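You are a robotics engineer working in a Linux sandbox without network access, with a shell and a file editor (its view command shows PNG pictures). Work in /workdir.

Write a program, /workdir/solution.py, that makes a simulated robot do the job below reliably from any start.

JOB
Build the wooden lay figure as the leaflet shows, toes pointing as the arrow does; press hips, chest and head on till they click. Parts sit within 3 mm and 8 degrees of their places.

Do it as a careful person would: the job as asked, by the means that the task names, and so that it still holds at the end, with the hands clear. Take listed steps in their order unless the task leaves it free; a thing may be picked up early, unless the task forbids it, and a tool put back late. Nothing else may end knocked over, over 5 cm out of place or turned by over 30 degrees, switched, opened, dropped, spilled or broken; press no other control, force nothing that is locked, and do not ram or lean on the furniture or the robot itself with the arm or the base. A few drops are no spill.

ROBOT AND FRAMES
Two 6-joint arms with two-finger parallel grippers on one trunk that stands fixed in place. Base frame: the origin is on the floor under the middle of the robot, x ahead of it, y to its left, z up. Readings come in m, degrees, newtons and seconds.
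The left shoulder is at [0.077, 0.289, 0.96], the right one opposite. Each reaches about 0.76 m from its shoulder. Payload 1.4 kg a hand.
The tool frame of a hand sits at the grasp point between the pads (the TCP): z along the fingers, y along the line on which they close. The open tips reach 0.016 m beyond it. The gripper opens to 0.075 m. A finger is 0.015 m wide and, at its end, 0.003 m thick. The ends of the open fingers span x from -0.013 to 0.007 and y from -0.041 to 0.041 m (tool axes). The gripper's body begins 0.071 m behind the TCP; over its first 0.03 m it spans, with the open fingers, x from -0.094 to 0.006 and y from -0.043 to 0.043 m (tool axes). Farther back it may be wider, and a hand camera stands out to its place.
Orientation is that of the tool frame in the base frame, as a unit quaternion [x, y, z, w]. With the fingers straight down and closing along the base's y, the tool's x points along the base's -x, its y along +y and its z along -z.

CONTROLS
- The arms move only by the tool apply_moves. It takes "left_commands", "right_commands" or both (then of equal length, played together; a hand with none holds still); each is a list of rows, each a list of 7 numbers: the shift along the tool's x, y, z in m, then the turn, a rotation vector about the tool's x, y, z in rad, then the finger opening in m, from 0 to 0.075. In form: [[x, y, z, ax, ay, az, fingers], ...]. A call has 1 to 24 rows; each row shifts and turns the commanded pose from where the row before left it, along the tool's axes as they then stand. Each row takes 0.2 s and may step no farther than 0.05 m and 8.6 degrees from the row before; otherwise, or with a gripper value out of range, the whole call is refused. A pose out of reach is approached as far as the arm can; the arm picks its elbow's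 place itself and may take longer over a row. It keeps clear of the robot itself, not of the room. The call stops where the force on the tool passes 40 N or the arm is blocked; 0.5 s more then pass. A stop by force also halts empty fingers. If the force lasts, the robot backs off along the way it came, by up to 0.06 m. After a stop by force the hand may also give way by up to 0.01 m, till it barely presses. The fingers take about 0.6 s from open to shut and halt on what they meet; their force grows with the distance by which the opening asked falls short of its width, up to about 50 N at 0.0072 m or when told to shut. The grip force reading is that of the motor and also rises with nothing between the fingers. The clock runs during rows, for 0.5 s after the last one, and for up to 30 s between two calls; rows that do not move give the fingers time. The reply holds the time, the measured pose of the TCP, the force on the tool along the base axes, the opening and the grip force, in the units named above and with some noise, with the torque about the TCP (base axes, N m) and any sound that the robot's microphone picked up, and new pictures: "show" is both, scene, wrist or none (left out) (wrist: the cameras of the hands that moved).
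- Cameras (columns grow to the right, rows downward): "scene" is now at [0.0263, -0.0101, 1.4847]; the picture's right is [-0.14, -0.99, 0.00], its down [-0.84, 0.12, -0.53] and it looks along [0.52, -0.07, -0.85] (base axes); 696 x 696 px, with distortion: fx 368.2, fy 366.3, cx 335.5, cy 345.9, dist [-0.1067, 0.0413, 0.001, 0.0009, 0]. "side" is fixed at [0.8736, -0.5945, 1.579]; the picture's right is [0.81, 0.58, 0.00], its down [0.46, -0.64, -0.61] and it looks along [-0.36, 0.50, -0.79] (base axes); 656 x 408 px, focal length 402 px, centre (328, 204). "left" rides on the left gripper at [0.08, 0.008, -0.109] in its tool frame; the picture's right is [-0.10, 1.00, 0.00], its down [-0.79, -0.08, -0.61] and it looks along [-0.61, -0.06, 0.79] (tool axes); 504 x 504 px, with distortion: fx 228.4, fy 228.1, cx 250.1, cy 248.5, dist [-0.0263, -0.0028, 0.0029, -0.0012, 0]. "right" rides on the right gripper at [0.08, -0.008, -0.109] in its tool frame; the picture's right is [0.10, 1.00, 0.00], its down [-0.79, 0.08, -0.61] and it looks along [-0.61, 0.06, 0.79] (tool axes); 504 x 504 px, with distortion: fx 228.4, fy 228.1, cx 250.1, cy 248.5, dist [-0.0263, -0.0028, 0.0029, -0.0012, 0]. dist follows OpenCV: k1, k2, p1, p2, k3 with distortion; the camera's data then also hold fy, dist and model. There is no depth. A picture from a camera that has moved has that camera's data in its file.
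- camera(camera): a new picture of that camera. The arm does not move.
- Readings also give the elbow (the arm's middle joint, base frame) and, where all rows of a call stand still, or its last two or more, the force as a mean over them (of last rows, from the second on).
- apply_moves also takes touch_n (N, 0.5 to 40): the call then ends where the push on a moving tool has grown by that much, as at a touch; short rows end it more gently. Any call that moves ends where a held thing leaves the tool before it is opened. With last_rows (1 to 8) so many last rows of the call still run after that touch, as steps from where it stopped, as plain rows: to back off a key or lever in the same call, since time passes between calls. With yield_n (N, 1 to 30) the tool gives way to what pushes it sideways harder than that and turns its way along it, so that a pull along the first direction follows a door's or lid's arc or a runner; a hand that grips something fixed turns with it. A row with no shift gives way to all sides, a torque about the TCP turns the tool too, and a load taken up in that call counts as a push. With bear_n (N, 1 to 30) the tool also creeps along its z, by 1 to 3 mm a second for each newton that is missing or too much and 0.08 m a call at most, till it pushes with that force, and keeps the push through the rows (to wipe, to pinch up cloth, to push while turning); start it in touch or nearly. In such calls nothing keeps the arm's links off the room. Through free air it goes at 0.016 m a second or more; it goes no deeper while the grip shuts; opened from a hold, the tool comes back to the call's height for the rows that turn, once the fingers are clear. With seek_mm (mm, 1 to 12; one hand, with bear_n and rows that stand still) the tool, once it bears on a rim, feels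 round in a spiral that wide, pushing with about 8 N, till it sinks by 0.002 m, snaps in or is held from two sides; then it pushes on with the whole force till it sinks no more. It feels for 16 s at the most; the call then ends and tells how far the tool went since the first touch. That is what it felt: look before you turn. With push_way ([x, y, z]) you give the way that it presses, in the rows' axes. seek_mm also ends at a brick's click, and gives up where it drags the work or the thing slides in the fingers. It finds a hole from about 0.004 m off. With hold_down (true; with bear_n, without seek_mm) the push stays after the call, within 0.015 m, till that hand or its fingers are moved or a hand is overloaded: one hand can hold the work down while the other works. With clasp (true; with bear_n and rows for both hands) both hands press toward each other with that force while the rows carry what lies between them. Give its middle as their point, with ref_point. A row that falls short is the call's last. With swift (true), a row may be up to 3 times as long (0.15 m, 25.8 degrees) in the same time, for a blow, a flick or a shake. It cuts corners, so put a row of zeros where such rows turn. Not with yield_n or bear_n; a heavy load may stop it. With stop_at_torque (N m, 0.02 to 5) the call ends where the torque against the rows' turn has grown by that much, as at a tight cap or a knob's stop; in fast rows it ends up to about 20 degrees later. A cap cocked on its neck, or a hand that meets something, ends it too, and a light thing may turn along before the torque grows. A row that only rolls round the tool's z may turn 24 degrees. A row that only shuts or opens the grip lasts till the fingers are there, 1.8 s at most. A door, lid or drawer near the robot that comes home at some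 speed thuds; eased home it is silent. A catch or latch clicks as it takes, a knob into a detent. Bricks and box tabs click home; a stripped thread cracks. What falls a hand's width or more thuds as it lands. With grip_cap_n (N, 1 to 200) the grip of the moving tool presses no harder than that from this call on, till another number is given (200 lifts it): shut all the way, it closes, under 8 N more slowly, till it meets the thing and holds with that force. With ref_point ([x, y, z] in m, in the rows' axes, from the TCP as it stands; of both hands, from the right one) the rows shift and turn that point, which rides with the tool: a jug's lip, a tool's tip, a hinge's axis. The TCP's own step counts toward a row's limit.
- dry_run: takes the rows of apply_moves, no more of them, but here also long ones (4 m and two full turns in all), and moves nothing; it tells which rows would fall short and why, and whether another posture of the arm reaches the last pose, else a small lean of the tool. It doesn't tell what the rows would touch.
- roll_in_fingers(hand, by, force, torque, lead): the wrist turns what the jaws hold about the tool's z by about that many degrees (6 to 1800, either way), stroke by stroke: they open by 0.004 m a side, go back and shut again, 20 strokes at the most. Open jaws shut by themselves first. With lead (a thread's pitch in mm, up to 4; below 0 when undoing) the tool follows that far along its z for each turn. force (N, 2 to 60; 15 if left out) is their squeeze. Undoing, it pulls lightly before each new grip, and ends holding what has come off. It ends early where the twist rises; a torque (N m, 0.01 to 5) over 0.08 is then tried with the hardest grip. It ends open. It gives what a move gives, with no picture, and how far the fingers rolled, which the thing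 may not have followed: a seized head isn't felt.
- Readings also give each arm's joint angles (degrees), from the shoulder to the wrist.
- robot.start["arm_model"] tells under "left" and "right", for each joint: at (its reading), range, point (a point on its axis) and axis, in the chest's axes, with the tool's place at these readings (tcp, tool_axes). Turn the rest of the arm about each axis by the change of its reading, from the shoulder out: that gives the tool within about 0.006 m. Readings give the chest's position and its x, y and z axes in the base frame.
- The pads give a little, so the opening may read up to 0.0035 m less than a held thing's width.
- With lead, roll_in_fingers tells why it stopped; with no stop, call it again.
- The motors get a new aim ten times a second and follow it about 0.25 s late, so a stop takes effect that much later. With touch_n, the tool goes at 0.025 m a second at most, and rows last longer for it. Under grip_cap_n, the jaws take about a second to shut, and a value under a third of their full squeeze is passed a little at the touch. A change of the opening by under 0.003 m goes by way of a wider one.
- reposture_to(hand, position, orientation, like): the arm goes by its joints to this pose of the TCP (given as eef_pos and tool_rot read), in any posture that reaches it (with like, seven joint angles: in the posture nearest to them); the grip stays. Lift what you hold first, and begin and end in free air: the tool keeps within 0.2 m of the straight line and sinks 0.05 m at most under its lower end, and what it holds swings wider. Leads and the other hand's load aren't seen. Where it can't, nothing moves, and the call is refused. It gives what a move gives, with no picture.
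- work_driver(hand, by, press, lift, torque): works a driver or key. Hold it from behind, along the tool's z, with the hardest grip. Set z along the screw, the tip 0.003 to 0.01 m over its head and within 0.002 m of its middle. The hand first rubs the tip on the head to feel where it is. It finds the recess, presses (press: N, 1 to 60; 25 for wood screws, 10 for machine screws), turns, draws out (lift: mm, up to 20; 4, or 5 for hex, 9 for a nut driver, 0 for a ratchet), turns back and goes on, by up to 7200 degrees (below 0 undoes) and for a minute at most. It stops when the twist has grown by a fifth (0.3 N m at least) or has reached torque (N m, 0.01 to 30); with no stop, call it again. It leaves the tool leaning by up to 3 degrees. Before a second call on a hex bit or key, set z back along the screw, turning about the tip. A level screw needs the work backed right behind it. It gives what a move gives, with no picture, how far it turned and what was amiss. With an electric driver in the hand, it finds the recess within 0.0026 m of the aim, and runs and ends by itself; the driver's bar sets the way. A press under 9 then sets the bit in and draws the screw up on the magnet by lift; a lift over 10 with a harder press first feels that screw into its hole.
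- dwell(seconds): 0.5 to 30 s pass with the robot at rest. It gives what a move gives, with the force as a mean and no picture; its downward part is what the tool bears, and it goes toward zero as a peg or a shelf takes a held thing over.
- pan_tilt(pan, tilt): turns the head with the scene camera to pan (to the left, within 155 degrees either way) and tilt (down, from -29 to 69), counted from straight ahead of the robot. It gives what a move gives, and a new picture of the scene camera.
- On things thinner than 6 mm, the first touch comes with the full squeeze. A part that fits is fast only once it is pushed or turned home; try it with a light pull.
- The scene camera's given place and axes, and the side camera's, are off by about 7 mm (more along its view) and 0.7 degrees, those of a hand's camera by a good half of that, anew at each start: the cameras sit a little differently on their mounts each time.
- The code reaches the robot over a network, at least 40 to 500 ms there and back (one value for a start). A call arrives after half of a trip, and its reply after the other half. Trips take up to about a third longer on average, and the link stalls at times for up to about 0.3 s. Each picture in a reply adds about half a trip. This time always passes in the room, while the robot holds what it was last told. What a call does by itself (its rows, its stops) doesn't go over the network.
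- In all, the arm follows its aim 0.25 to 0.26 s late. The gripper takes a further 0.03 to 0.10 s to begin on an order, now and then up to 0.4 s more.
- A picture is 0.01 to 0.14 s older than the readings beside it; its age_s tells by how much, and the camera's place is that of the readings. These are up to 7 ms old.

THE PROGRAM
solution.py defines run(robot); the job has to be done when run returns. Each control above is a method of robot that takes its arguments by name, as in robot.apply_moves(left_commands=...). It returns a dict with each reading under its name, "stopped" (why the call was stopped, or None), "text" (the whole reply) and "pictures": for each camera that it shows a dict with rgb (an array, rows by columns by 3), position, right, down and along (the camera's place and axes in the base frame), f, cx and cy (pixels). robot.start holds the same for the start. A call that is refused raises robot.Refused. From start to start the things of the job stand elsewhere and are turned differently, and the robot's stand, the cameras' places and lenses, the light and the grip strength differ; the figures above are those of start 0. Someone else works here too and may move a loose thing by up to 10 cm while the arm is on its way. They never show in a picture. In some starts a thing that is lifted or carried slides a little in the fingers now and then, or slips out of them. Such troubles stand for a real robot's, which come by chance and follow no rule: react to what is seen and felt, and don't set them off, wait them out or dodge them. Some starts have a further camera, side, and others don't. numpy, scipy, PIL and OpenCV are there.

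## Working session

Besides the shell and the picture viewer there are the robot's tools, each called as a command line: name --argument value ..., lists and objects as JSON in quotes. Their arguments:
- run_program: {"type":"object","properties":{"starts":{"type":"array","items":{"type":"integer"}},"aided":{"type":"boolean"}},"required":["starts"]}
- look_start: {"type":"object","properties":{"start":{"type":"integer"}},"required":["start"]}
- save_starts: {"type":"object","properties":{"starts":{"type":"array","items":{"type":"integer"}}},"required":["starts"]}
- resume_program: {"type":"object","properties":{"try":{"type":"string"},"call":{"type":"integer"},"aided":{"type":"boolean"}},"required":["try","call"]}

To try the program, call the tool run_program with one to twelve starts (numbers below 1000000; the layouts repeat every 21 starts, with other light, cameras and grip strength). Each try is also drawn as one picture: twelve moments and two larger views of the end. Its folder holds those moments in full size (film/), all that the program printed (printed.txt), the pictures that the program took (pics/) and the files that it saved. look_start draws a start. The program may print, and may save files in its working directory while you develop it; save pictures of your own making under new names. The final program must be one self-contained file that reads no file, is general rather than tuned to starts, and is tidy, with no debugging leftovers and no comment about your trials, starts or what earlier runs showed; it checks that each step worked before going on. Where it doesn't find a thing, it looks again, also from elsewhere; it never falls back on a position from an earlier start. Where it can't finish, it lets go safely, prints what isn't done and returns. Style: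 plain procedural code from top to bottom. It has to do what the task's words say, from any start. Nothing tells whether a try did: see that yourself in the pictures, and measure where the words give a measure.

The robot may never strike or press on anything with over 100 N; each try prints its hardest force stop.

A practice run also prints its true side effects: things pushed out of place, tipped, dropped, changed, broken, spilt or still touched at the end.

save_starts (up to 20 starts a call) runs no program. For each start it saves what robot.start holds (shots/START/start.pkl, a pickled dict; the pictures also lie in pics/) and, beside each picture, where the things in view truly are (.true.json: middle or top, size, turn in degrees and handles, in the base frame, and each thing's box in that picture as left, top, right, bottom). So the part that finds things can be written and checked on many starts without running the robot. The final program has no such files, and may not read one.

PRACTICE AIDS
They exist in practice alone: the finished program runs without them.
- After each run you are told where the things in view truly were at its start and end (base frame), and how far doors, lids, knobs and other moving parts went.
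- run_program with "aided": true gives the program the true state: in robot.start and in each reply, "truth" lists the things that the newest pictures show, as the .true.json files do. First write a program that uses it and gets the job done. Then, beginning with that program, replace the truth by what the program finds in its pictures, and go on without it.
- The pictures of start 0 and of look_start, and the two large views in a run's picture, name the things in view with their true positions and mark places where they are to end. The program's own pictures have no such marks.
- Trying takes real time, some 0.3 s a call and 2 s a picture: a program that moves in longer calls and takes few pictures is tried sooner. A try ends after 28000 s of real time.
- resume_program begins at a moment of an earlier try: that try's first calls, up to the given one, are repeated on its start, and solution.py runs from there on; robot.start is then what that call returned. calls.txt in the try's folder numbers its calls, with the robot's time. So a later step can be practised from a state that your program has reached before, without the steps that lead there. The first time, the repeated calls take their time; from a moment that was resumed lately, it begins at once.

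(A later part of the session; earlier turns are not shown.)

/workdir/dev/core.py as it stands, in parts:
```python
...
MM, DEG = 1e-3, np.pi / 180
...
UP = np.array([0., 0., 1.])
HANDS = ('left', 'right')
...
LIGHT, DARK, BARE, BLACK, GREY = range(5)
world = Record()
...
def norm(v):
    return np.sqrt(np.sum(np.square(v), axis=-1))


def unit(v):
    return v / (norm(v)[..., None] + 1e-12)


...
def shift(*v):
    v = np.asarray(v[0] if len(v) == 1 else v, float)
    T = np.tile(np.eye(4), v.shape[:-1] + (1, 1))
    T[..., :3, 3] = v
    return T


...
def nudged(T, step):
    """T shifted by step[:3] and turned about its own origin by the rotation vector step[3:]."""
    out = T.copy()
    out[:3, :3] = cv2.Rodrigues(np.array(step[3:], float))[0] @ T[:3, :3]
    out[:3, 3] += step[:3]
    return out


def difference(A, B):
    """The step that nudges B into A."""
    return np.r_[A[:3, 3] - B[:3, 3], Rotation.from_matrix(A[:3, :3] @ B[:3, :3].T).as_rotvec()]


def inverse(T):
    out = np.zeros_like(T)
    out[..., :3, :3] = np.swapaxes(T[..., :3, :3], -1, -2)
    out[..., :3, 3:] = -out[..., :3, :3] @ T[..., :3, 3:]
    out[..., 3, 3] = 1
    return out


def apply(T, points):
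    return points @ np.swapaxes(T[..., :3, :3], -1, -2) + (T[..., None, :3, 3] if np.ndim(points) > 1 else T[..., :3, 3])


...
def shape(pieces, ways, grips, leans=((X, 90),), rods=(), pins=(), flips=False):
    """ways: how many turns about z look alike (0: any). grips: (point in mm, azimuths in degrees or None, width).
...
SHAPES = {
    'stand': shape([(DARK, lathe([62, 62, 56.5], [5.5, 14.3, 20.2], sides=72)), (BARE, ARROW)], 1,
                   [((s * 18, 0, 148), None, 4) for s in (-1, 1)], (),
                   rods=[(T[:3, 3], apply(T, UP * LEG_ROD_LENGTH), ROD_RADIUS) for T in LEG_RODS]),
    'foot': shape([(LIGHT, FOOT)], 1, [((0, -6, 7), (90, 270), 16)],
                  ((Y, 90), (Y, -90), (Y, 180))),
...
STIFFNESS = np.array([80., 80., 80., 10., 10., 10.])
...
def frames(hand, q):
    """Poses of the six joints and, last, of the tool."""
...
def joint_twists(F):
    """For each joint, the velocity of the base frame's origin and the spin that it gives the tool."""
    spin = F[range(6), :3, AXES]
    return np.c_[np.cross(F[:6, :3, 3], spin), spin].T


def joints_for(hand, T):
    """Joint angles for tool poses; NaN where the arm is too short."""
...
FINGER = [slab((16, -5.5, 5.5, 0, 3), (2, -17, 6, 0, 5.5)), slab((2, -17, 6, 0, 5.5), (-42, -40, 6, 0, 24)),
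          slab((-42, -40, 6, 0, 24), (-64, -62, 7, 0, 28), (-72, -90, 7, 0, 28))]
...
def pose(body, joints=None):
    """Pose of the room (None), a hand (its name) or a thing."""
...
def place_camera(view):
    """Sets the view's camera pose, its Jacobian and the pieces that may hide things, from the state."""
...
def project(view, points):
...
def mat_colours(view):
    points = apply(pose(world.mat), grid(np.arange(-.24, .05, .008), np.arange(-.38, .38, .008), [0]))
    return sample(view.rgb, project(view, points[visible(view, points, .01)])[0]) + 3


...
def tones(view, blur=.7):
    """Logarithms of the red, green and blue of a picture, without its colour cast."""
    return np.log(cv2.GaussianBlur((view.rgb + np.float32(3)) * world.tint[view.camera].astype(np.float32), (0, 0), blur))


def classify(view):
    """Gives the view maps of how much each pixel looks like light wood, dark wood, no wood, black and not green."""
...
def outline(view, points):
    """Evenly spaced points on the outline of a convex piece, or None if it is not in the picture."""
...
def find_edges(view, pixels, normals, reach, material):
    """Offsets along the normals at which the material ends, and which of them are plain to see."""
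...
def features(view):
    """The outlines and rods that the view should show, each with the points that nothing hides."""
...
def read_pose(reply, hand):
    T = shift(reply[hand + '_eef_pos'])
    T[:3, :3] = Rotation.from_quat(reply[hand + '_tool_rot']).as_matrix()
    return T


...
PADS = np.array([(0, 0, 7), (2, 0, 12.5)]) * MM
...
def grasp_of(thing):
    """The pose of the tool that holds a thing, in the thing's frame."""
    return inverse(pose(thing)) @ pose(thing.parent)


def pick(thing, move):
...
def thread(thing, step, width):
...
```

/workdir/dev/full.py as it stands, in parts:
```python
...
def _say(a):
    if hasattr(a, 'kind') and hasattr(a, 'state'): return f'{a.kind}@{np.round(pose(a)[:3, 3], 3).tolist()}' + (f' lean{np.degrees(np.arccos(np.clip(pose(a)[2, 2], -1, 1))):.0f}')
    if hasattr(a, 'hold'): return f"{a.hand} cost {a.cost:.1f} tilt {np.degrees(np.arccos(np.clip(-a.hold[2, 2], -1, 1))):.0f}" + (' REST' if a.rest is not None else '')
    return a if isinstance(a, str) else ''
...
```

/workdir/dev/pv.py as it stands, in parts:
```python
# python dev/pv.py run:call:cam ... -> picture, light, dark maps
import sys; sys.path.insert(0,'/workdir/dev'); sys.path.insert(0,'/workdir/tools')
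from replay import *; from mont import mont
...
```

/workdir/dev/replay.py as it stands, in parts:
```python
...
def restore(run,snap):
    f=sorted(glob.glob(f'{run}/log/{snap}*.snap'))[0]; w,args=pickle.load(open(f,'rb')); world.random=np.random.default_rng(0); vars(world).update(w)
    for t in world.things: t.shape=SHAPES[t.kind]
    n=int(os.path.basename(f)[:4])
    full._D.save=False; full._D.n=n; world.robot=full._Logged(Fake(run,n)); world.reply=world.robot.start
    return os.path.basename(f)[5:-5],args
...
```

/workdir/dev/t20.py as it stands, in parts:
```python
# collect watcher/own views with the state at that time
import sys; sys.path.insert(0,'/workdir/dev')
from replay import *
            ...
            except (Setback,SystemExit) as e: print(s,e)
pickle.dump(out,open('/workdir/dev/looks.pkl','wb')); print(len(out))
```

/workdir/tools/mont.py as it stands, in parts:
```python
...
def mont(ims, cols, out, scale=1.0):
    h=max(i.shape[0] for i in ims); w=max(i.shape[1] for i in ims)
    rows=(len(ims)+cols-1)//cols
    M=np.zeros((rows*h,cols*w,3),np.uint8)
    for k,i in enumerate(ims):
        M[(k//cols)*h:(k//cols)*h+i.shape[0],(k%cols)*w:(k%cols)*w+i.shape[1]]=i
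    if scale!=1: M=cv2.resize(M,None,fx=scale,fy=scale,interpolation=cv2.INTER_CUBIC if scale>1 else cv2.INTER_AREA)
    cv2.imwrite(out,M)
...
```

```bash
cd /workdir && cat > dev/lk.py <<'E'
import sys; sys.path.insert(0,'/workdir/dev'); sys.path.insert(0,'/workdir/tools')
from core import *; import pickle; from mont import mont
LOOKS=pickle.load(open('/workdir/dev/looks.pkl','rb'))
def load(i):
    run,n,w,views,d=LOOKS[i]; import copy; w=copy.deepcopy(w); vars(world).update(w); world.random=np.random.default_rng(0)
    for t in world.things:
        t.shape=SHAPES[t.kind]
        if isinstance(t.parent,int): t.parent=world.things[t.parent]
    views=[Record(**vars(v)) for v in views]
    for v in views: place_camera(v); classify(v)
    return run,n,views,[world.things[k] for k in d]
def find(run,n): return next(i for i,l in enumerate(LOOKS) if l[0].endswith(run) and l[1]==n)
def zoom(v,point,r=40,k=4,gamma=.6,marks=(),text='',img=None):
    c=np.round(project(v,point[None])[0][0]).astype(int); src=v.rgb[...,::-1] if img is None else np.dstack([img]*3)
    im=cv2.copyMakeBorder(src,200,200,200,200,0)[c[1]+200-r:c[1]+200+r,c[0]+200-r:c[0]+200+r]
    im=cv2.resize(np.uint8(255*(im/255.)**gamma),None,fx=k,fy=k,interpolation=cv2.INTER_CUBIC)
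    for px,col in marks:
        for p in np.round(((np.asarray(px).reshape(-1,2)-c+r+.5)*k-.5)*16).astype(np.int32): cv2.circle(im,(int(p[0]),int(p[1])),14,col,-1,cv2.LINE_AA,4)
    im=im[::-1,::-1].copy(); cv2.putText(im,text,(3,14),0,.45,(0,255,255),1); return im
E
cat > dev/t21.py <<'E'
from lk import *
ims=[]
for run,n in [('t4',54),('t4',88),('t4',109),('t4',130),('t4',210),('t4',231),('t4',267),('t15',55),('t15',81),('t15',107),('t15',133),('t4',154),('t4',180),('t15',162),('t15',173)]:
    _,_,views,d=load(find(run,n)); v=views[1]; h=views[0].camera; marks=[]
    for s in(-1,1):
        T=pose(h)@shift(0,s*world.opening[h]/2,0)
        o=outline(v,apply(T,np.vstack([c for c,_ in FINGER[:2]])*[1,s,1])); marks.append((o.pixels,(0,0,255) if s>0 else (255,128,0)))
    marks+=[(f.pixels,(0,255,0)) for f in features(v)]
    ims.append(zoom(v,pose(h)[:3,3],48,4,marks=marks,text=f'{run} {n} {norm(v.T[:3,3]-pose(h)[:3,3]):.2f}'))
mont(ims,5,'/workdir/view/a.png')
E
cd dev && python t21.py
```

```text
(no output)
```

View /workdir/view/a.png

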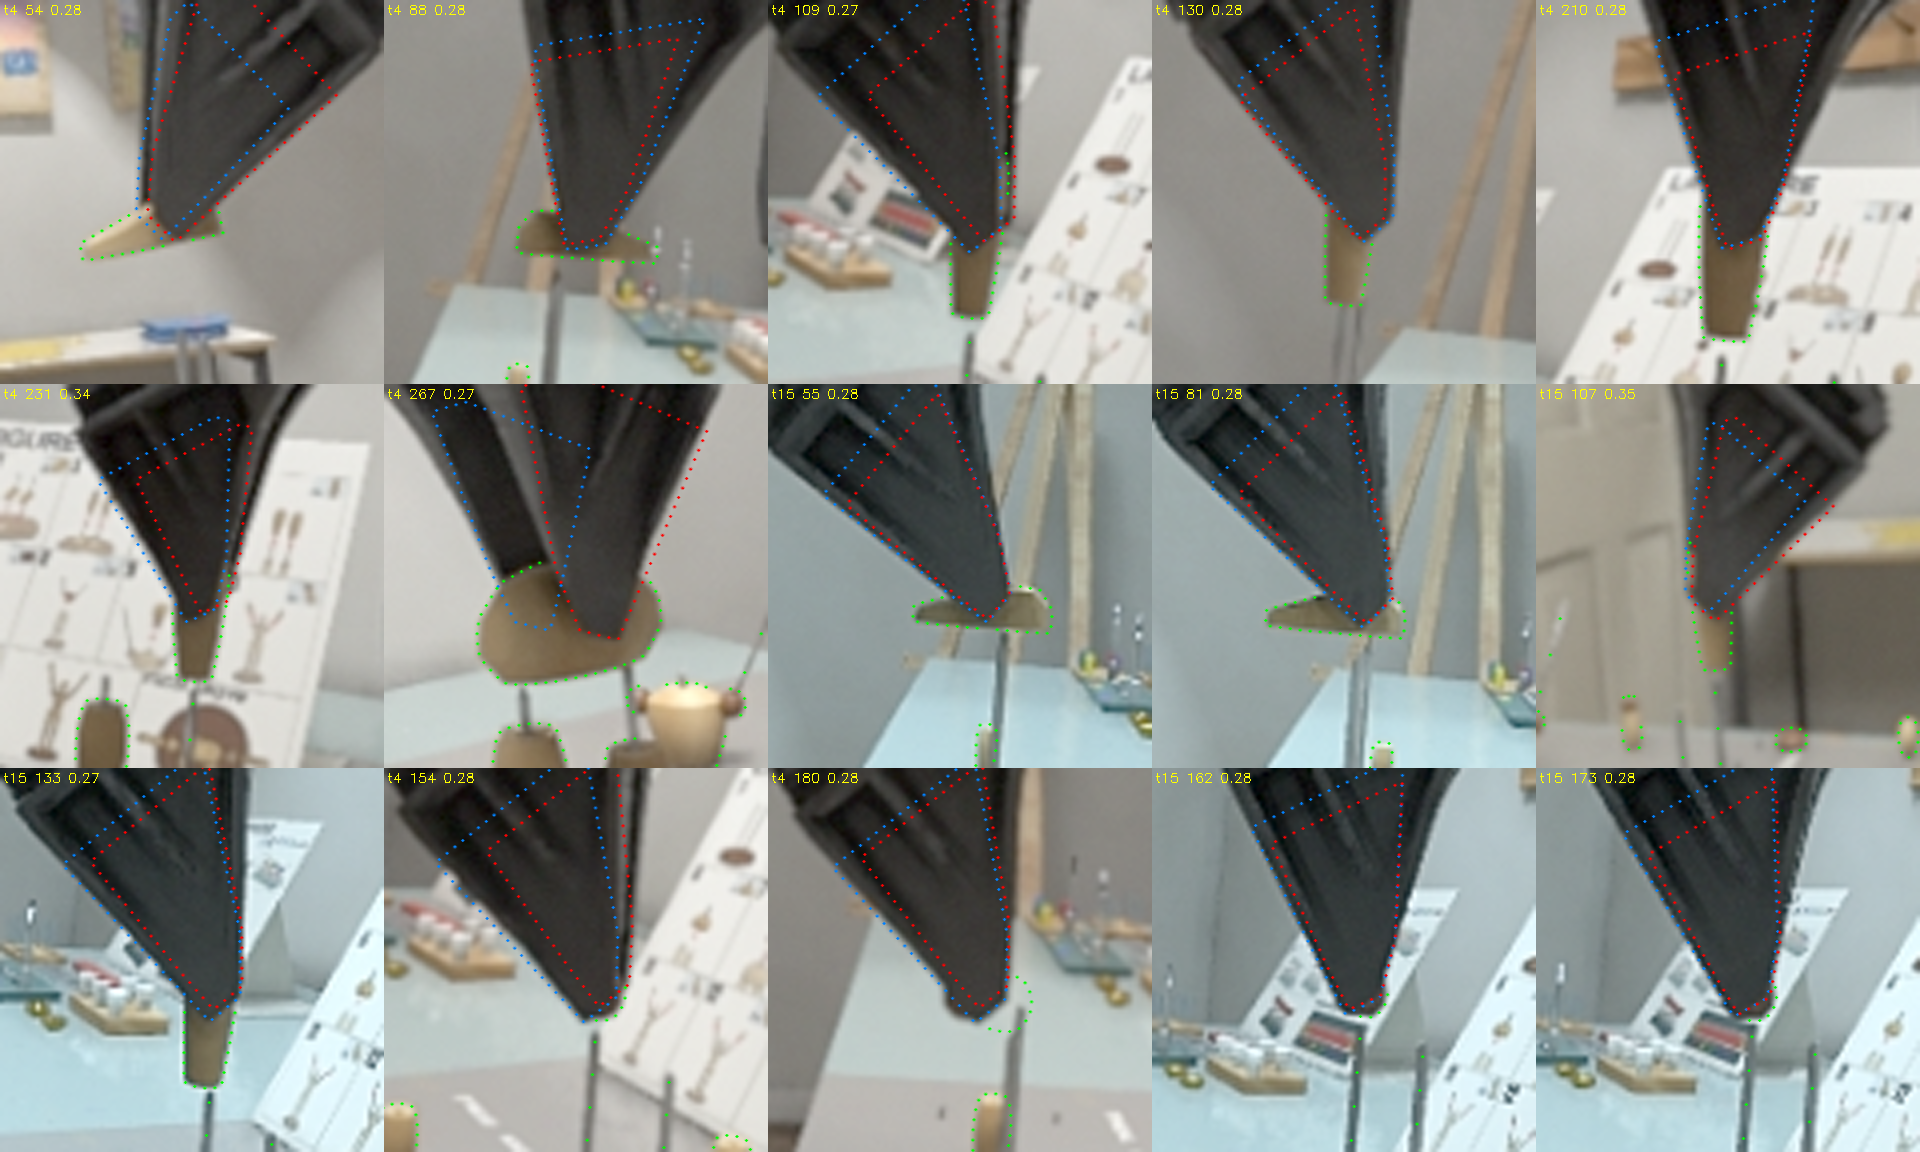

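```bash
cd /workdir/dev && cat > t22.py <<'E'
from lk import *
ims=[]
for run,n,k in [('t4',143,0),('t4',145,0),('t4',154,0),('t4',180,0),('t4',180,1),('t15',151,0),('t15',153,0),('t15',157,0),('t15',162,0),('t15',173,1)]:
    _,_,views,d=load(find(run,n)); v=views[k]; p=apply(pose(d[0]),d[0].shape.middle)
    r,g,b=cv2.split(tones(v)); grey=np.median(np.log(mat_colours(v)[:,1]))
    ims+=[zoom(v,p,30,4,.5,text=f'{run} {n} {np.exp(grey):.0f}'),zoom(v,p,30,4,1,img=v.material[DARK]),zoom(v,p,30,4,1,img=np.uint8(np.clip((r-b)*300,0,255)),text='r-b'),zoom(v,p,30,4,1,img=np.uint8(np.clip((grey-g)*100,0,255)),text='black')]
    c=np.round(project(v,p[None])[0][0]).astype(int); print(run,n,k,[v.rgb[c[1]+j,c[0]].tolist() for j in range(-18,19,4)])
mont(ims,8,'/workdir/view/a.png')
E
python t22.py
```

```text
t4 143 0 [[79, 75, 70], [57, 54, 51], [21, 15, 13], [32, 19, 11], [50, 30, 17], [60, 37, 23], [28, 13, 6], [94, 76, 65], [120, 116, 110], [119, 114, 109]]
t4 145 0 [[25, 21, 18], [10, 6, 5], [4, 3, 0], [13, 7, 5], [18, 10, 5], [21, 11, 7], [24, 16, 10], [7, 1, 0], [70, 66, 61], [69, 66, 61]]
t4 154 0 [[58, 53, 47], [153, 147, 139], [42, 26, 18], [38, 25, 16], [33, 21, 13], [23, 13, 7], [14, 8, 4], [4, 3, 2], [84, 83, 80], [135, 134, 130]]
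t4 180 0 [[49, 49, 46], [57, 54, 50], [49, 31, 19], [45, 28, 16], [35, 21, 11], [28, 16, 9], [20, 10, 4], [9, 3, 1], [167, 164, 158], [167, 165, 158]]
t4 180 1 [[152, 162, 156], [161, 172, 166], [164, 177, 171], [164, 178, 172], [146, 155, 150], [21, 22, 18], [22, 22, 20], [23, 22, 19], [24, 23, 21], [22, 21, 19]]
t15 151 0 [[37, 34, 29], [27, 24, 20], [13, 10, 6], [20, 13, 7], [33, 20, 13], [37, 24, 14], [15, 4, 0], [40, 26, 15], [23, 14, 8], [60, 42, 29]]
t15 153 0 [[30, 27, 22], [19, 15, 11], [14, 11, 8], [14, 8, 5], [24, 16, 10], [29, 19, 12], [27, 16, 10], [15, 6, 2], [21, 14, 8], [19, 11, 6]]
t15 157 0 [[3, 2, 2], [12, 6, 2], [25, 17, 11], [29, 17, 10], [32, 21, 12], [26, 14, 7], [16, 8, 4], [12, 7, 3], [13, 6, 0], [65, 45, 26]]
t15 162 0 [[130, 128, 121], [122, 117, 111], [35, 23, 14], [30, 19, 12], [22, 13, 7], [13, 5, 1], [10, 6, 4], [1, 0, 0], [136, 132, 125], [142, 138, 127]]
t15 173 1 [[58, 71, 73], [59, 68, 67], [47, 58, 58], [68, 74, 73], [19, 22, 22], [19, 23, 23], [19, 24, 22], [19, 23, 23], [19, 22, 23], [17, 22, 21]]
```

View /workdir/view/a.png

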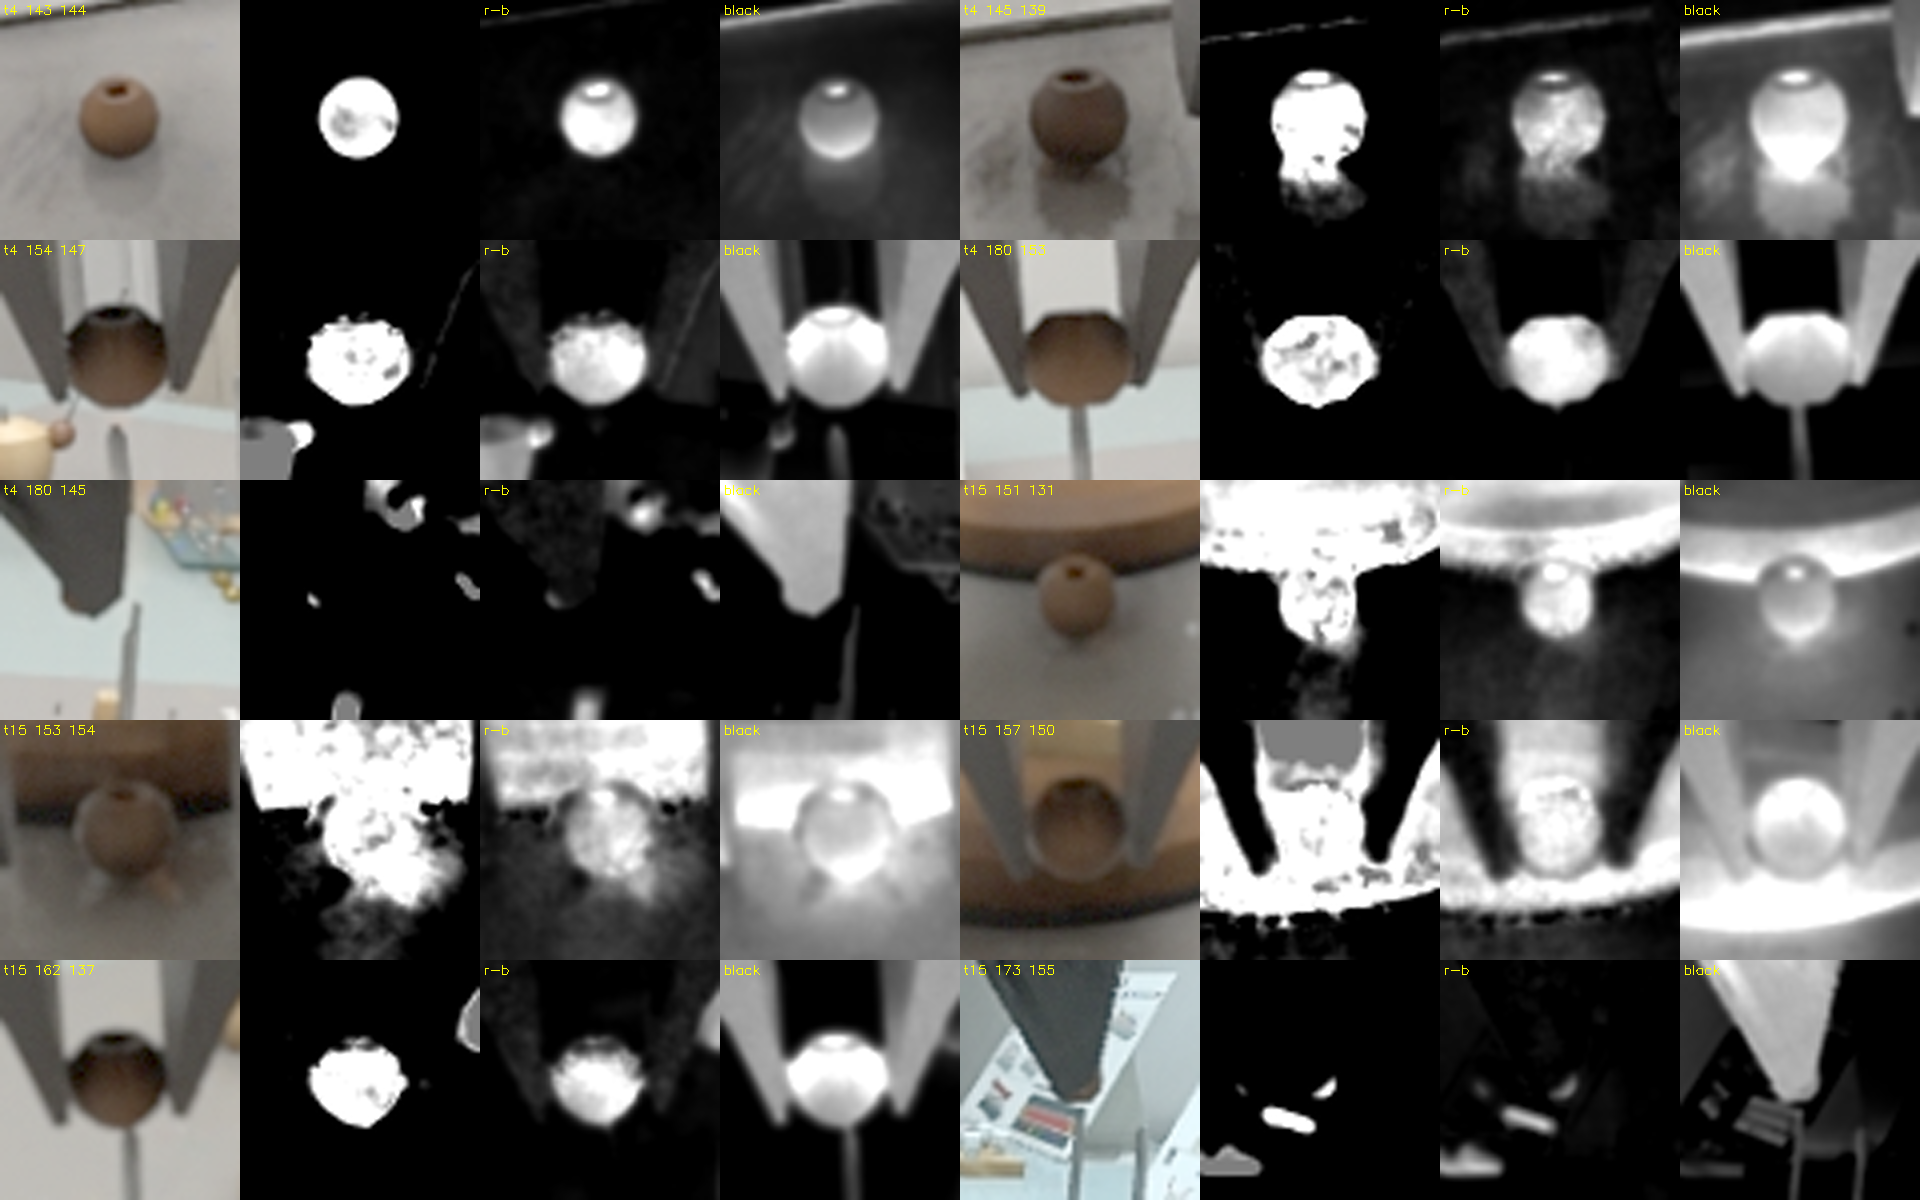

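```bash
cd /workdir/dev && cat > t23.py <<'E'
import sys; sys.path.insert(0,'/workdir/dev')
from replay import *
os.chdir('/tmp/rp'); full.trace=lambda *a:None
s0=full.settle
def st(hand,tool,*a):
    s0(hand,tool,*a); print('      settle err',(pose(hand)[:3,3]-tool[:3,3])*1e3, world.reply[hand+'_contact_force'])
full.settle=st
for RUN in sys.argv[1:]:
    snaps=[os.path.basename(f)[:-5] for f in sorted(glob.glob(f'/workdir/runs/{RUN}/log/*.snap'))]
    for s in snaps:
        if s[5:]=='pick':
            name,args=restore(f'/workdir/runs/{RUN}',s); thing,move=args; print(s,thing.kind,full._say(move))
            full.pick(*args); hold=move.hold
        if s[5:]=='thread':
            name,args=restore(f'/workdir/runs/{RUN}',s); thing=args[0]; c0=full.confirm; cnt=[0]
            def cf(*a):
                c0(*a); cnt[0]+=1
                if cnt[0]==2:
                    p=apply(hold,PADS[0]); G=inverse(full.grasp_of(thing)); H=inverse(hold); p=np.array(thing.shape.grips[-1][0])*MM
                    print('   planned',apply(H,p)*1e3,'real',apply(G,p)*1e3,'diff in part frame',H[:3,:3].T@(apply(G,p)-apply(H,p))*1e3,'turn',difference(G,H)[3:]/DEG); raise SystemExit
            full.confirm=cf; full.settle=s0
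            try: full.thread(*args)
            except (Setback,SystemExit): pass
            full.confirm=c0; full.settle=st
E
python t23.py 010_start4 010_start15
```

```text
0026_pick stand left cost 0.6 tilt 30
      settle err [ 0.42 -0.91 -0.76] [-4.3, 1.5, -0.3]
0042_pick foot right cost 5.8 tilt 55
      settle err [0.35 0.07 0.06] [0.3, 0.2, -1.1]
   planned [ 2.   0.  12.5] real [-0.58 -0.84 14.37] diff in part frame [-0.84 -3.01  1.04] turn [ 2.37 -0.38  2.87]
0073_pick foot left cost 8.7 tilt 15
      settle err [-0.44 -0.56 -0.66] [-2.2, -0.9, 0.3]
   planned [ 2.  -0.  12.5] real [ 1.35  0.23 12.46] diff in part frame [ 0.23 -0.62  0.2 ] turn [ 0.98 -1.49  0.79]
0095_pick shin left cost 0.9 tilt 45
      settle err [-0.98  0.21 -3.28] [-1.9, 0.8, 0.9]
   planned [-0.  0.  7.] real [-3.21 -0.01  5.94] diff in part frame [0.77 1.31 3.02] turn [ 1.06  0.15 -0.31]
0116_pick shin left cost 1.3 tilt 45
      settle err [-2.62 -1.51 -2.51] [-1.0, -0.2, -0.8]
   planned [-0. -0.  7.] real [-1.1  -0.04  4.09] diff in part frame [1.23 0.37 2.83] turn [-0.33 -0.54  0.98]
0140_pick knee left cost 2.8 tilt 30
      settle err [ 0.8  -0.3   0.77] [5.5, 0.3, -1.4]
   planned [ 2.  -0.  12.5] real [ 0.56 -0.14 11.92] diff in part frame [-0.11  0.96  1.23] turn [ 0.03  9.3  -1.24]
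0166_pick knee left cost 3.0 tilt 49
      settle err [ 1.32 -0.11 -0.75] [-0.8, -0.4, 0.0]
   planned [ 2.   0.  12.5] real [-2.68 -0.36 18.  ] diff in part frame [ 3.3  -6.43 -0.08] turn [ 1.33 -4.57  3.04]
0194_pick thigh left cost 0.7 tilt 22
      settle err [-1.22  0.79  0.02] [-2.1, 0.5, 0.5]
   planned [0. 0. 7.] real [-0.05  0.05  7.19] diff in part frame [ 0.12  0.05 -0.16] turn [ 0.   -0.65 -0.45]
0217_pick thigh left cost 0.8 tilt 30
      settle err [ 0.49  1.33 -2.22] [-0.2, 0.3, -0.2]
   planned [ 0. -0.  7.] real [-1.83 -0.07  5.61] diff in part frame [-0.74  0.51  2.12] turn [0.42 0.2  1.74]
0253_pick hips right cost 2.6 tilt 22
      settle err [-1.71 -0.89  0.02] [-1.3, -0.3, -0.6]
   planned [ 2.  -0.  12.5] real [ 1.79 -0.05 11.5 ] diff in part frame [0.18 0.05 1.01] turn [ 2.85  0.21 -0.89]
0026_pick stand left cost 0.6 tilt 55
      settle err [-0.44 -1.45  1.05] [-2.0, 1.9, 0.2]
0042_pick foot left cost 3.8 tilt 55
      settle err [ 0.11  0.55 -0.38] [0.1, -0.1, 0.6]
   planned [ 2.  -0.  12.5] real [ 0.62  0.04 14.18] diff in part frame [-0.04  2.17  0.17] turn [-0.32  0.57  1.18]
0064_pick foot left cost 6.6 tilt 49
      settle err [0.64 0.43 1.79] [-6.2, -1.2, 1.4]
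   planned [ 2.   0.  12.5] real [ 6.03 -0.06  8.77] diff in part frame [ 0.06 -5.46 -0.59] turn [ 0.22  0.74 -0.43]
0093_pick shin right cost 0.9 tilt 45
      settle err [-0.77 -0.28 -2.66] [0.6, -0.1, -0.1]
   planned [-0.  0.  7.] real [-3.27 -0.06  6.42] diff in part frame [-1.39 -1.31  2.73] turn [ 0.29  0.59 -1.37]
0116_pick shin left cost 0.9 tilt 45
      settle err [-1.28 -0.38 -2.92] [0.8, -0.2, -0.4]
   planned [-0.  0.  7.] real [-3.08  0.11  6.27] diff in part frame [0.73 1.5  2.69] turn [-0.48  0.05  0.62]
0148_pick knee left cost 3.0 tilt 30
      settle err [ 0.54  1.21 -1.07] [4.6, -2.4, -0.8]
   planned [ 2.  -0.  12.5] real [-0.55  0.07 12.23] diff in part frame [-1.09  1.76  1.51] turn [-0.98  0.15  0.23]
```

```bash
cd /workdir/dev && cat > t24.py <<'E'
import sys; sys.path.insert(0,'/workdir/dev')
from core import *; import pickle,glob
np.set_printoptions(precision=2,suppress=True,linewidth=200)
D=[]
for RUN in sys.argv[1:]:
    fs=sorted(glob.glob(f'/workdir/runs/{RUN}/log/*.pkl')); _,_,e=pickle.load(open(fs[0],'rb')); aim={h:read_pose(e,h) for h in HANDS}
    for n,f in enumerate(fs[1:],1):
        name,kw,e=pickle.load(open(f,'rb'))
        for h in HANDS:
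            rows=kw.get(h+'_commands')
            if not rows: continue
            for r in rows: aim[h]=aim[h]@nudged(np.eye(4),np.array(r[:6]))
            if e['stopped']: aim[h]=read_pose(e,h); continue
            if len(rows)==13 and norm(np.array(rows[1][:6]))<1e-9:
                q=joints_for(h,read_pose(e,h)); qc=joints_for(h,aim[h]); F=frames(h,q); tw=joint_twists(F)
                g=(UP@tw[:3]+np.cross(F[-1,:3,3],UP)@tw[3:])/STIFFNESS
                print(RUN[-7:],n,h[0],'q',np.round(q/DEG),'err',(q-qc)/DEG,'g',g[1:5]/DEG,'mm',(read_pose(e,h)-aim[h])[:3,3]*1e3,'row0',np.round(np.array(rows[0][:3])*1e3))
E
python t24.py 010_start4 010_start15
```

```text
_start4 31 l q [-27.  24.  98.  27.   9.  17.] err [-0.03  0.22 -0.12 -0.09  0.08 -0.01] g [-0.31 -0.24 -0.52  0.06] mm [ 0.46 -0.74 -0.84] row0 [-4.  2.  8.]
_start4 38 l q [-39.  24.  97.  26.  -5.  -7.] err [-0.05 -0.25 -0.33  1.31  0.11 -0.03] g [-0.31 -0.24 -0.53 -0.04] mm [-2.91  1.43  1.65] row0 [32.  3. 16.]
_start4 48 r q [ 49.  44. 119. -36. -20. -19.] err [ 0.04  0.06  0.19 -0.29  0.28 -0.08] g [-0.34 -0.21 -0.92 -0.15] mm [ 0.07 -0.68 -0.8 ] row0 [-4. -0. 10.]
_start4 57 r q [ 51.  18. 109.  10.  40.  30.] err [-0.05 -0.09  0.17  0.17 -0.22 -0.26] g [-0.31 -0.25 -0.67  0.38] mm [-0.86 -1.02 -0.98] row0 [-2.  6. -1.]
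_start4 59 r q [ 51.  18. 110.   9.  41.  30.] err [-0.03 -0.05  0.46 -0.03 -0.18  0.03] g [-0.31 -0.25 -0.68  0.38] mm [-1.43 -1.39 -2.52] row0 [-3.  4.  1.]
_start4 61 r q [ 51.  18. 111.   8.  41.  31.] err [ 0.01 -0.17  0.2   0.24  0.17  0.11] g [-0.31 -0.25 -0.69  0.39] mm [-0.92 -1.53 -0.24] row0 [-3.  4. -0.]
_start4 63 r q [ 51.  18. 110.   9.  40.  30.] err [ 0.06 -0.24  0.4  -0.1  -0.05 -0.16] g [-0.31 -0.25 -0.69  0.38] mm [-1.35 -0.83 -0.54] row0 [-3.  5. -0.]
_start4 65 r q [ 50.  17. 111.   8.  40.  30.] err [ 0.03 -0.09  0.33 -0.09  0.11  0.15] g [-0.31 -0.25 -0.7   0.37] mm [-0.83 -0.96 -0.99] row0 [-3.  4.  0.]
_start4 80 l q [ 15.  61.  63.  55. -16. -93.] err [-0.05  0.37 -0.58  0.6   0.05 -0.07] g [-0.34 -0.18 -0.05 -0.03] mm [-0.31 -0.67 -0.66] row0 [ 0. -2.  9.]
_start4 87 l q [-38.  39.  63.  64. -10. -37.] err [-0.05  0.21 -0.09  0.07  0.09 -0.11] g [-0.32 -0.2  -0.14 -0.02] mm [-0.43 -0.6  -1.24] row0 [ 2. -3. 20.]
_start4 101 l q [ -1.  38. 114. -20.   1.   2.] err [ 0.05  0.4  -0.03 -0.11  0.16  0.05] g [-0.34 -0.22 -0.85  0.  ] mm [-0.64  0.06 -2.88] row0 [-3.  2.  9.]
_start4 108 l q [-37.   9. 112.  11.   5.   8.] err [ 0.08 -0.05  0.3  -0.31  0.29  0.02] g [-0.31 -0.28 -0.85  0.04] mm [-0.41  0.08 -0.86] row0 [ 8.  1. 16.]
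_start4 122 l q [ 31.  27. 130.  -7.  36.  51.] err [-0.06  0.13  0.25  0.11 -0.16 -0.07] g [-0.25 -0.17 -0.5   0.35] mm [-2.25 -1.41 -2.18] row0 [-3.  4.  7.]
_start4 129 l q [-52.  28.  83.  43. -41. -58.] err [ 0.07  0.77 -0.35  0.39  0.35 -0.13] g [-0.32 -0.23 -0.43 -0.41] mm [-0.24 -0.32 -5.02] row0 [11. -4. 16.]
_start4 132 l q [-52.  28.  83.  43. -40. -57.] err [ 0.06  0.41 -0.12  0.11  0.24  0.1 ] g [-0.32 -0.23 -0.44 -0.41] mm [-0.04 -0.07 -2.98] row0 [ 0. -3.  4.]
_start4 146 l q [-1. 58. 71. 18.  2.  6.] err [-0.1   0.02 -0.3   0.19 -0.25 -0.01] g [-0.39 -0.23 -0.54  0.  ] mm [ 0.9  -0.28  1.12] row0 [-2.  1.  8.]
_start4 158 l q [-37.  15. 105.  20.   3.   7.] err [-0.01  0.29 -0.13  0.3   0.07  0.04] g [-0.31 -0.26 -0.69  0.02] mm [-0.65  0.2  -2.02] row0 [-2.  1.  2.]
_start4 172 l q [-24.  50.  99. -21. -15. -12.] err [-0.08  0.3  -0.24 -0.2  -0.3  -0.05] g [-0.38 -0.24 -0.9  -0.12] mm [ 0.95 -0.38 -0.81] row0 [-3.  1. 11.]
_start4 179 l q [-48.  19. 102.  21. -27. -33.] err [ 0.12  0.54 -0.16  0.39  0.32 -0.17] g [-0.32 -0.26 -0.67 -0.24] mm [-0.47  0.55 -4.26] row0 [10.  0. 19.]
_start4 182 l q [-48.  19. 102.  19. -28. -33.] err [ 0.08  0.28 -0.22  0.47 -0.09 -0.11] g [-0.32 -0.26 -0.69 -0.25] mm [ 0.07  1.12 -1.7 ] row0 [-4. -1.  6.]
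_start4 184 l q [-48.  19. 103.  19. -28. -33.] err [ 0.09  0.31 -0.22  0.52  0.25  0.02] g [-0.32 -0.26 -0.7  -0.25] mm [-0.52  0.67 -2.37] row0 [-3. -3.  4.]
_start4 186 l q [-49.  18. 104.  17. -29. -33.] err [-0.05  0.21 -0.09  0.    0.07 -0.07] g [-0.32 -0.26 -0.72 -0.25] mm [-0.15 -0.75 -1.12] row0 [-3. -1.  4.]
_start4 200 l q [ -9.  28. 118.   9.  -2.  -3.] err [ 0.19 -0.06 -0.04  0.35  0.25  0.15] g [-0.27 -0.18 -0.34 -0.03] mm [-0.82  0.83  0.22] row0 [-4.  0.  9.]
_start4 209 l q [-38.  33.  69.  55.   5.  16.] err [ 0.16  0.28 -0.22  0.06  0.11 -0.02] g [-0.32 -0.22 -0.33  0.01] mm [ 1.07  0.47 -1.12] row0 [-4.  2.  3.]
_start4 223 l q [-15.  54.  75.  19.   2.   5.] err [ 0.25  0.53 -0.61  0.41  0.32  0.15] g [-0.38 -0.23 -0.53  0.01] mm [ 0.75  1.5  -2.14] row0 [-3.  1.  8.]
_start4 230 l q [-37.  35.  68.  51.  21.  40.] err [ 0.2   0.23 -0.2   0.26 -0.09 -0.04] g [-0.34 -0.23 -0.43  0.17] mm [ 1.02  1.64 -1.14] row0 [ 8.  4. 16.]
_start4 235 l q [-37.  36.  66.  53.  21.  41.] err [ 0.38  0.3  -0.22  0.04  0.23  0.14] g [-0.34 -0.23 -0.41  0.17] mm [ 2.29  1.62 -1.23] row0 [-1.  2.  2.]
_start4 237 l q [-37.  36.  65.  54.  21.  42.] err [ 0.27  0.57 -0.72  0.34  0.14  0.21] g [-0.34 -0.23 -0.41  0.17] mm [ 2.49  0.68 -1.02] row0 [-2.  6.  1.]
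_start4 239 l q [-37.  37.  64.  56.  21.  45.] err [ 0.41  0.54 -0.65  0.53  0.13  0.47] g [-0.34 -0.23 -0.39  0.16] mm [ 2.67  2.31 -1.4 ] row0 [-3.  4.  2.]
_start4 241 l q [-37.  37.  64.  55.  21.  45.] err [ 0.29  0.52 -0.46  0.29  0.15  0.38] g [-0.34 -0.23 -0.39  0.17] mm [ 2.07  1.34 -2.04] row0 [-1.  6.  1.]
_start4 243 l q [-36.  36.  65.  55.  22.  46.] err [ 0.29  0.55 -0.4   0.47  0.22  0.45] g [-0.34 -0.23 -0.39  0.18] mm [ 1.2   1.71 -2.77] row0 [-2.  5.  2.]
_start4 245 l q [-36.  36.  65.  55.  23.  46.] err [ 0.25  0.56 -0.37  0.31  0.08  0.16] g [-0.34 -0.23 -0.39  0.19] mm [ 1.44  1.41 -2.91] row0 [-2.  5.  1.]
_start4 259 r q [-10.  38. 108.  14.   6.   4.] err [-0.2  -0.06  0.08  0.13 -0.12 -0.04] g [-0.28 -0.17 -0.26  0.07] mm [-1.08 -0.99 -0.01] row0 [-4.  3.  8.]
_start4 266 r q [ 36.  48.  47.  76. -19. -62.] err [-0.1   0.39 -0.36  0.25  0.02  0.15] g [-0.33 -0.19 -0.1  -0.1 ] mm [ 0.48 -0.69 -1.54] row0 [ 1. -7. 21.]
start15 31 l q [-29.  44.  79.   3.   1.   1.] err [-0.15 -0.02 -0.06  0.06 -0.09  0.1 ] g [-0.42 -0.29 -0.96  0.01] mm [-0.48 -1.16  0.52] row0 [-4.  2.  8.]
start15 47 l q [ -4.  37. 127.  -9. -51. -57.] err [ 0.15 -0.03  0.2  -0.63  0.24  0.53] g [-0.25 -0.14 -0.37 -0.55] mm [ 0.43  0.5  -0.13] row0 [ 1. -3. 10.]
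start15 54 l q [-49.  35.  85.  16. -38. -33.] err [ 0.04  0.11  0.08 -0.18 -0.04  0.18] g [-0.37 -0.26 -0.71 -0.35] mm [ 0.38  0.43 -1.08] row0 [15.  0. 14.]
start15 56 l q [-49.  35.  85.  17. -38. -33.] err [0.04 0.06 0.29 0.02 0.15 0.12] g [-0.37 -0.26 -0.71 -0.35] mm [-0.85  1.14 -2.58] row0 [-1. -3.  3.]
start15 71 l q [-1. 75. 41. 59. 48. 81.] err [ 0.08  0.19 -0.83  0.72  0.05  0.34] g [-0.37 -0.19 -0.08  0.54] mm [0.95 0.6  1.98] row0 [-0.  5.  6.]
start15 78 l q [-44.  33.  84.  24. -32. -31.] err [ 0.12  0.2  -0.06  0.4   0.18  0.07] g [-0.36 -0.26 -0.64 -0.31] mm [-0.52  1.37 -2.37] row0 [10. -2. 21.]
start15 80 l q [-45.  33.  84.  23. -32. -31.] err [-0.06  0.18 -0.18  0.37  0.08 -0.02] g [-0.36 -0.26 -0.66 -0.3 ] mm [-0.87 -0.28 -1.25] row0 [-2. -1.  5.]
start15 85 l q [-44.  33.  85.  23. -31. -31.] err [-0.06 -0.05  0.35 -0.33  0.1  -0.24] g [-0.36 -0.26 -0.67 -0.29] mm [-0.76 -0.57 -1.22] row0 [-1.  2.  4.]
start15 99 r q [ 42.  38. 116. -15.  -2.  -1.] err [-0.06  0.39 -0.02 -0.03 -0.16  0.02] g [-0.32 -0.21 -0.73 -0.02] mm [-0.79 -0.71 -2.92] row0 [-4.  2.  8.]
start15 106 r q [28. 21. 99. 18. -2.  0.] err [ 0.05 -0.03  0.3  -0.08  0.26  0.23] g [-0.33 -0.27 -0.74 -0.03] mm [-0.91 -0.68 -1.56] row0 [11. -1. 20.]
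start15 108 r q [28. 21. 98. 19. -2.  0.] err [-0.06  0.27 -0.21  0.4   0.07  0.06] g [-0.33 -0.27 -0.74 -0.03] mm [-0.15 -0.87 -1.71] row0 [-4.  3.  3.]
start15 122 l q [ 14.  33. 126. -22.   4.   5.] err [-0.01  0.33  0.14 -0.31  0.01 -0.13] g [-0.3  -0.2  -0.76  0.03] mm [-0.95 -0.43 -2.41] row0 [-4.  1.  9.]
start15 129 l q [-38.  29.  86.  22.  -6.  -6.] err [-0.08 -0.02  0.79 -0.61 -0.16 -0.09] g [-0.36 -0.27 -0.76 -0.05] mm [-1.22  0.55 -3.63] row0 [ 9.  1. 18.]
start15 132 l q [-38.  29.  87.  21.  -6.  -6.] err [-0.16 -0.14  0.81 -0.42 -0.21 -0.03] g [-0.36 -0.27 -0.76 -0.05] mm [-2.12  0.56 -3.08] row0 [-4.  1.  5.]
start15 134 l q [-38.  29.  87.  20.  -6.  -6.] err [-0.15 -0.1   0.91 -0.67 -0.13 -0.05] g [-0.36 -0.27 -0.77 -0.05] mm [-1.93  0.17 -3.59] row0 [-3.  2.  3.]
start15 137 l q [-38.  28.  87.  20.  -6.  -7.] err [-0.12 -0.2   0.95 -0.65 -0.19 -0.2 ] g [-0.36 -0.27 -0.77 -0.05] mm [-1.85  0.6  -2.99] row0 [-4.  3.  5.]
start15 140 l q [-38.  29.  87.  21.  -6.  -6.] err [-0.09 -0.14  0.46 -0.18  0.01 -0.  ] g [-0.36 -0.27 -0.77 -0.05] mm [-1.56  0.15 -1.42] row0 [-4.  2.  5.]
start15 154 l q [-28.  50.  87.  23.  22.  45.] err [ 0.18 -0.19  0.78 -1.04  0.06 -0.1 ] g [-0.33 -0.19 -0.3   0.18] mm [ 0.57  1.15 -1.02] row0 [-2.  5.  7.]
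start15 161 l q [-37.  43.  62.  47.  -3.  -6.] err [-0.01 -0.2   1.15 -0.42 -0.04 -0.07] g [-0.36 -0.23 -0.43 -0.02] mm [-2.27  1.69 -4.24] row0 [ 8.  3. 21.]
start15 163 l q [-37.  42.  63.  46.  -3.  -6.] err [ 0.01 -0.46  1.27 -0.7   0.   -0.03] g [-0.36 -0.24 -0.44 -0.02] mm [-1.58  1.31 -2.25] row0 [-3.  1.  3.]
start15 168 l q [-37.  36.  75.  34.  -3.  -5.] err [-0.02 -0.54  1.19 -0.75  0.17  0.11] g [-0.36 -0.25 -0.58 -0.03] mm [-1.9   0.73 -1.23] row0 [-6.  2.  5.]
start15 170 l q [-37.  37.  73.  36.  -1.  -6.] err [-0.05 -0.28  1.03 -0.77 -0.14 -0.07] g [-0.36 -0.25 -0.56  0.  ] mm [-1.12  0.7  -2.51] row0 [-4.  2.  3.]
start15 172 l q [-37.  37.  73.  36.  -1.  -6.] err [-0.05 -0.12  0.95 -0.54  0.11 -0.02] g [-0.36 -0.25 -0.55  0.01] mm [-2.01  0.54 -3.77] row0 [-4.  1.  3.]
start15 175 l q [-36.  38.  71.  39.  -0.  -6.] err [-0.01 -0.56  1.14 -0.51  0.14 -0.16] g [-0.36 -0.25 -0.53  0.02] mm [-2.41  0.96 -1.06] row0 [-5.  3.  4.]
start15 177 l q [-36.  39.  68.  42.   1.  -5.] err [-0.05 -0.32  0.77 -0.31  0.17  0.06] g [-0.36 -0.24 -0.5   0.03] mm [-2.    0.36 -1.25] row0 [-4.  3.  2.]
start15 179 l q [-35.  40.  67.  42.   3.  -5.] err [-0.03 -0.3   1.01 -0.84 -0.01  0.13] g [-0.36 -0.24 -0.49  0.05] mm [-0.67  0.26 -2.05] row0 [-4.  2.  3.]
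start15 184 l q [-35.  41.  66.  43.   3.  -5.] err [-0.11 -0.24  0.93 -0.73 -0.1  -0.16] g [-0.36 -0.24 -0.48  0.06] mm [-1.15 -0.21 -2.24] row0 [-2.  4.  2.]
start15 186 l q [-36.  37.  73.  36.   1.  -6.] err [-0.05 -0.04  0.6  -0.6   0.2  -0.04] g [-0.36 -0.25 -0.56  0.03] mm [-0.85 -0.66 -2.26] row0 [-3.  1.  3.]
```

```bash
cd /workdir/dev && cat > t25.py <<'E'
# finger silhouette calibration from watcher views of well-fitted parts
from lk import *
np.set_printoptions(precision=2,suppress=True,linewidth=200)
R=[]
for i,l in enumerate(LOOKS):
    if len(l[3])<2: continue
    run,n,views,d=load(i)
    if d[0].kind=='knee' or d[0].state!='held': continue
    v=views[1]; h=views[0].camera; T=pose(h); eye=apply(inverse(T),v.T[:3,3]); 
    if abs(unit(eye)[Y])<.9: continue
    os_=[]
    for s in(-1,1):
        Ts=T@shift(0,s*world.opening[h]/2,0); o=outline(v,apply(Ts,np.vstack([c for c,_ in FINGER[:2]])*[1,s,1])); o.T=Ts; o.s=s; os_.append(o)
    for o,p in zip(os_,os_[::-1]):
        keep=((o.pixels@p.lines[:,:2].T+p.lines[:,2]).max(1)>0)
        off,plain=find_edges(v,o.pixels,o.normals,3,BLACK); loc=apply(inverse(o.T),o.points); sc=norm(eye)/v.focal[0]*1e3
        for a,b,c in zip(loc[keep&plain],off[keep&plain],o.normals[keep&plain]): R.append((*(a*1e3*[1,o.s,1]),b*sc,i))
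R=np.array(R)
for name,sel in(('front',R[:,0]>5.4),('back',R[:,0]<-5.4),('tip',(abs(R[:,0])<5.4))):
    for z in range(-42,18,6):
        m=sel&(R[:,2]>=z)&(R[:,2]<z+6)
        for outer in(0,1):
            mm=m&((R[:,1]>1)==outer)
            if mm.sum()>4: print(name,z,outer,mm.sum(),'x %.1f y %.1f off %.2f sd %.2f'%(R[mm,0].mean(),R[mm,1].mean(),np.median(R[mm,3]),R[mm,3].std()))
E
python t25.py
```

```text
front -42 0 5 x 6.0 y -0.0 off 2.72 sd 0.59
front -42 1 94 x 6.0 y 21.7 off 0.35 sd 1.14
front -36 1 94 x 6.0 y 20.4 off 0.18 sd 0.93
front -30 1 78 x 5.9 y 18.0 off 0.34 sd 0.85
front -24 1 99 x 5.9 y 15.9 off 0.11 sd 0.71
front -18 1 98 x 5.9 y 13.5 off 0.32 sd 1.39
front -12 1 91 x 5.8 y 11.2 off 0.38 sd 1.27
front -6 1 102 x 5.8 y 9.0 off 0.61 sd 0.84
front 0 1 80 x 5.7 y 7.0 off 0.68 sd 1.43
front 6 1 62 x 5.6 y 5.3 off 4.24 sd 1.98
front 12 1 58 x 5.5 y 3.4 off 3.73 sd 1.40
back -36 1 5 x -35.5 y 20.4 off 7.68 sd 0.07
back -30 1 29 x -32.2 y 17.7 off 6.96 sd 0.64
back -24 1 70 x -28.7 y 14.9 off 5.81 sd 0.51
back -18 1 85 x -25.7 y 12.5 off 5.01 sd 0.69
back -12 1 101 x -22.8 y 10.1 off 3.73 sd 0.73
back -6 1 110 x -19.7 y 7.7 off 2.31 sd 0.69
back 0 1 115 x -16.1 y 5.4 off 0.90 sd 0.55
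back 6 1 114 x -11.4 y 4.3 off 0.60 sd 0.64
back 12 0 9 x -5.6 y 0.1 off 0.23 sd 1.41
back 12 1 95 x -7.0 y 3.2 off 0.36 sd 2.20
tip 12 0 25 x 0.9 y -0.0 off 3.37 sd 1.41
tip 12 1 103 x -0.6 y 3.0 off 0.98 sd 2.80
```

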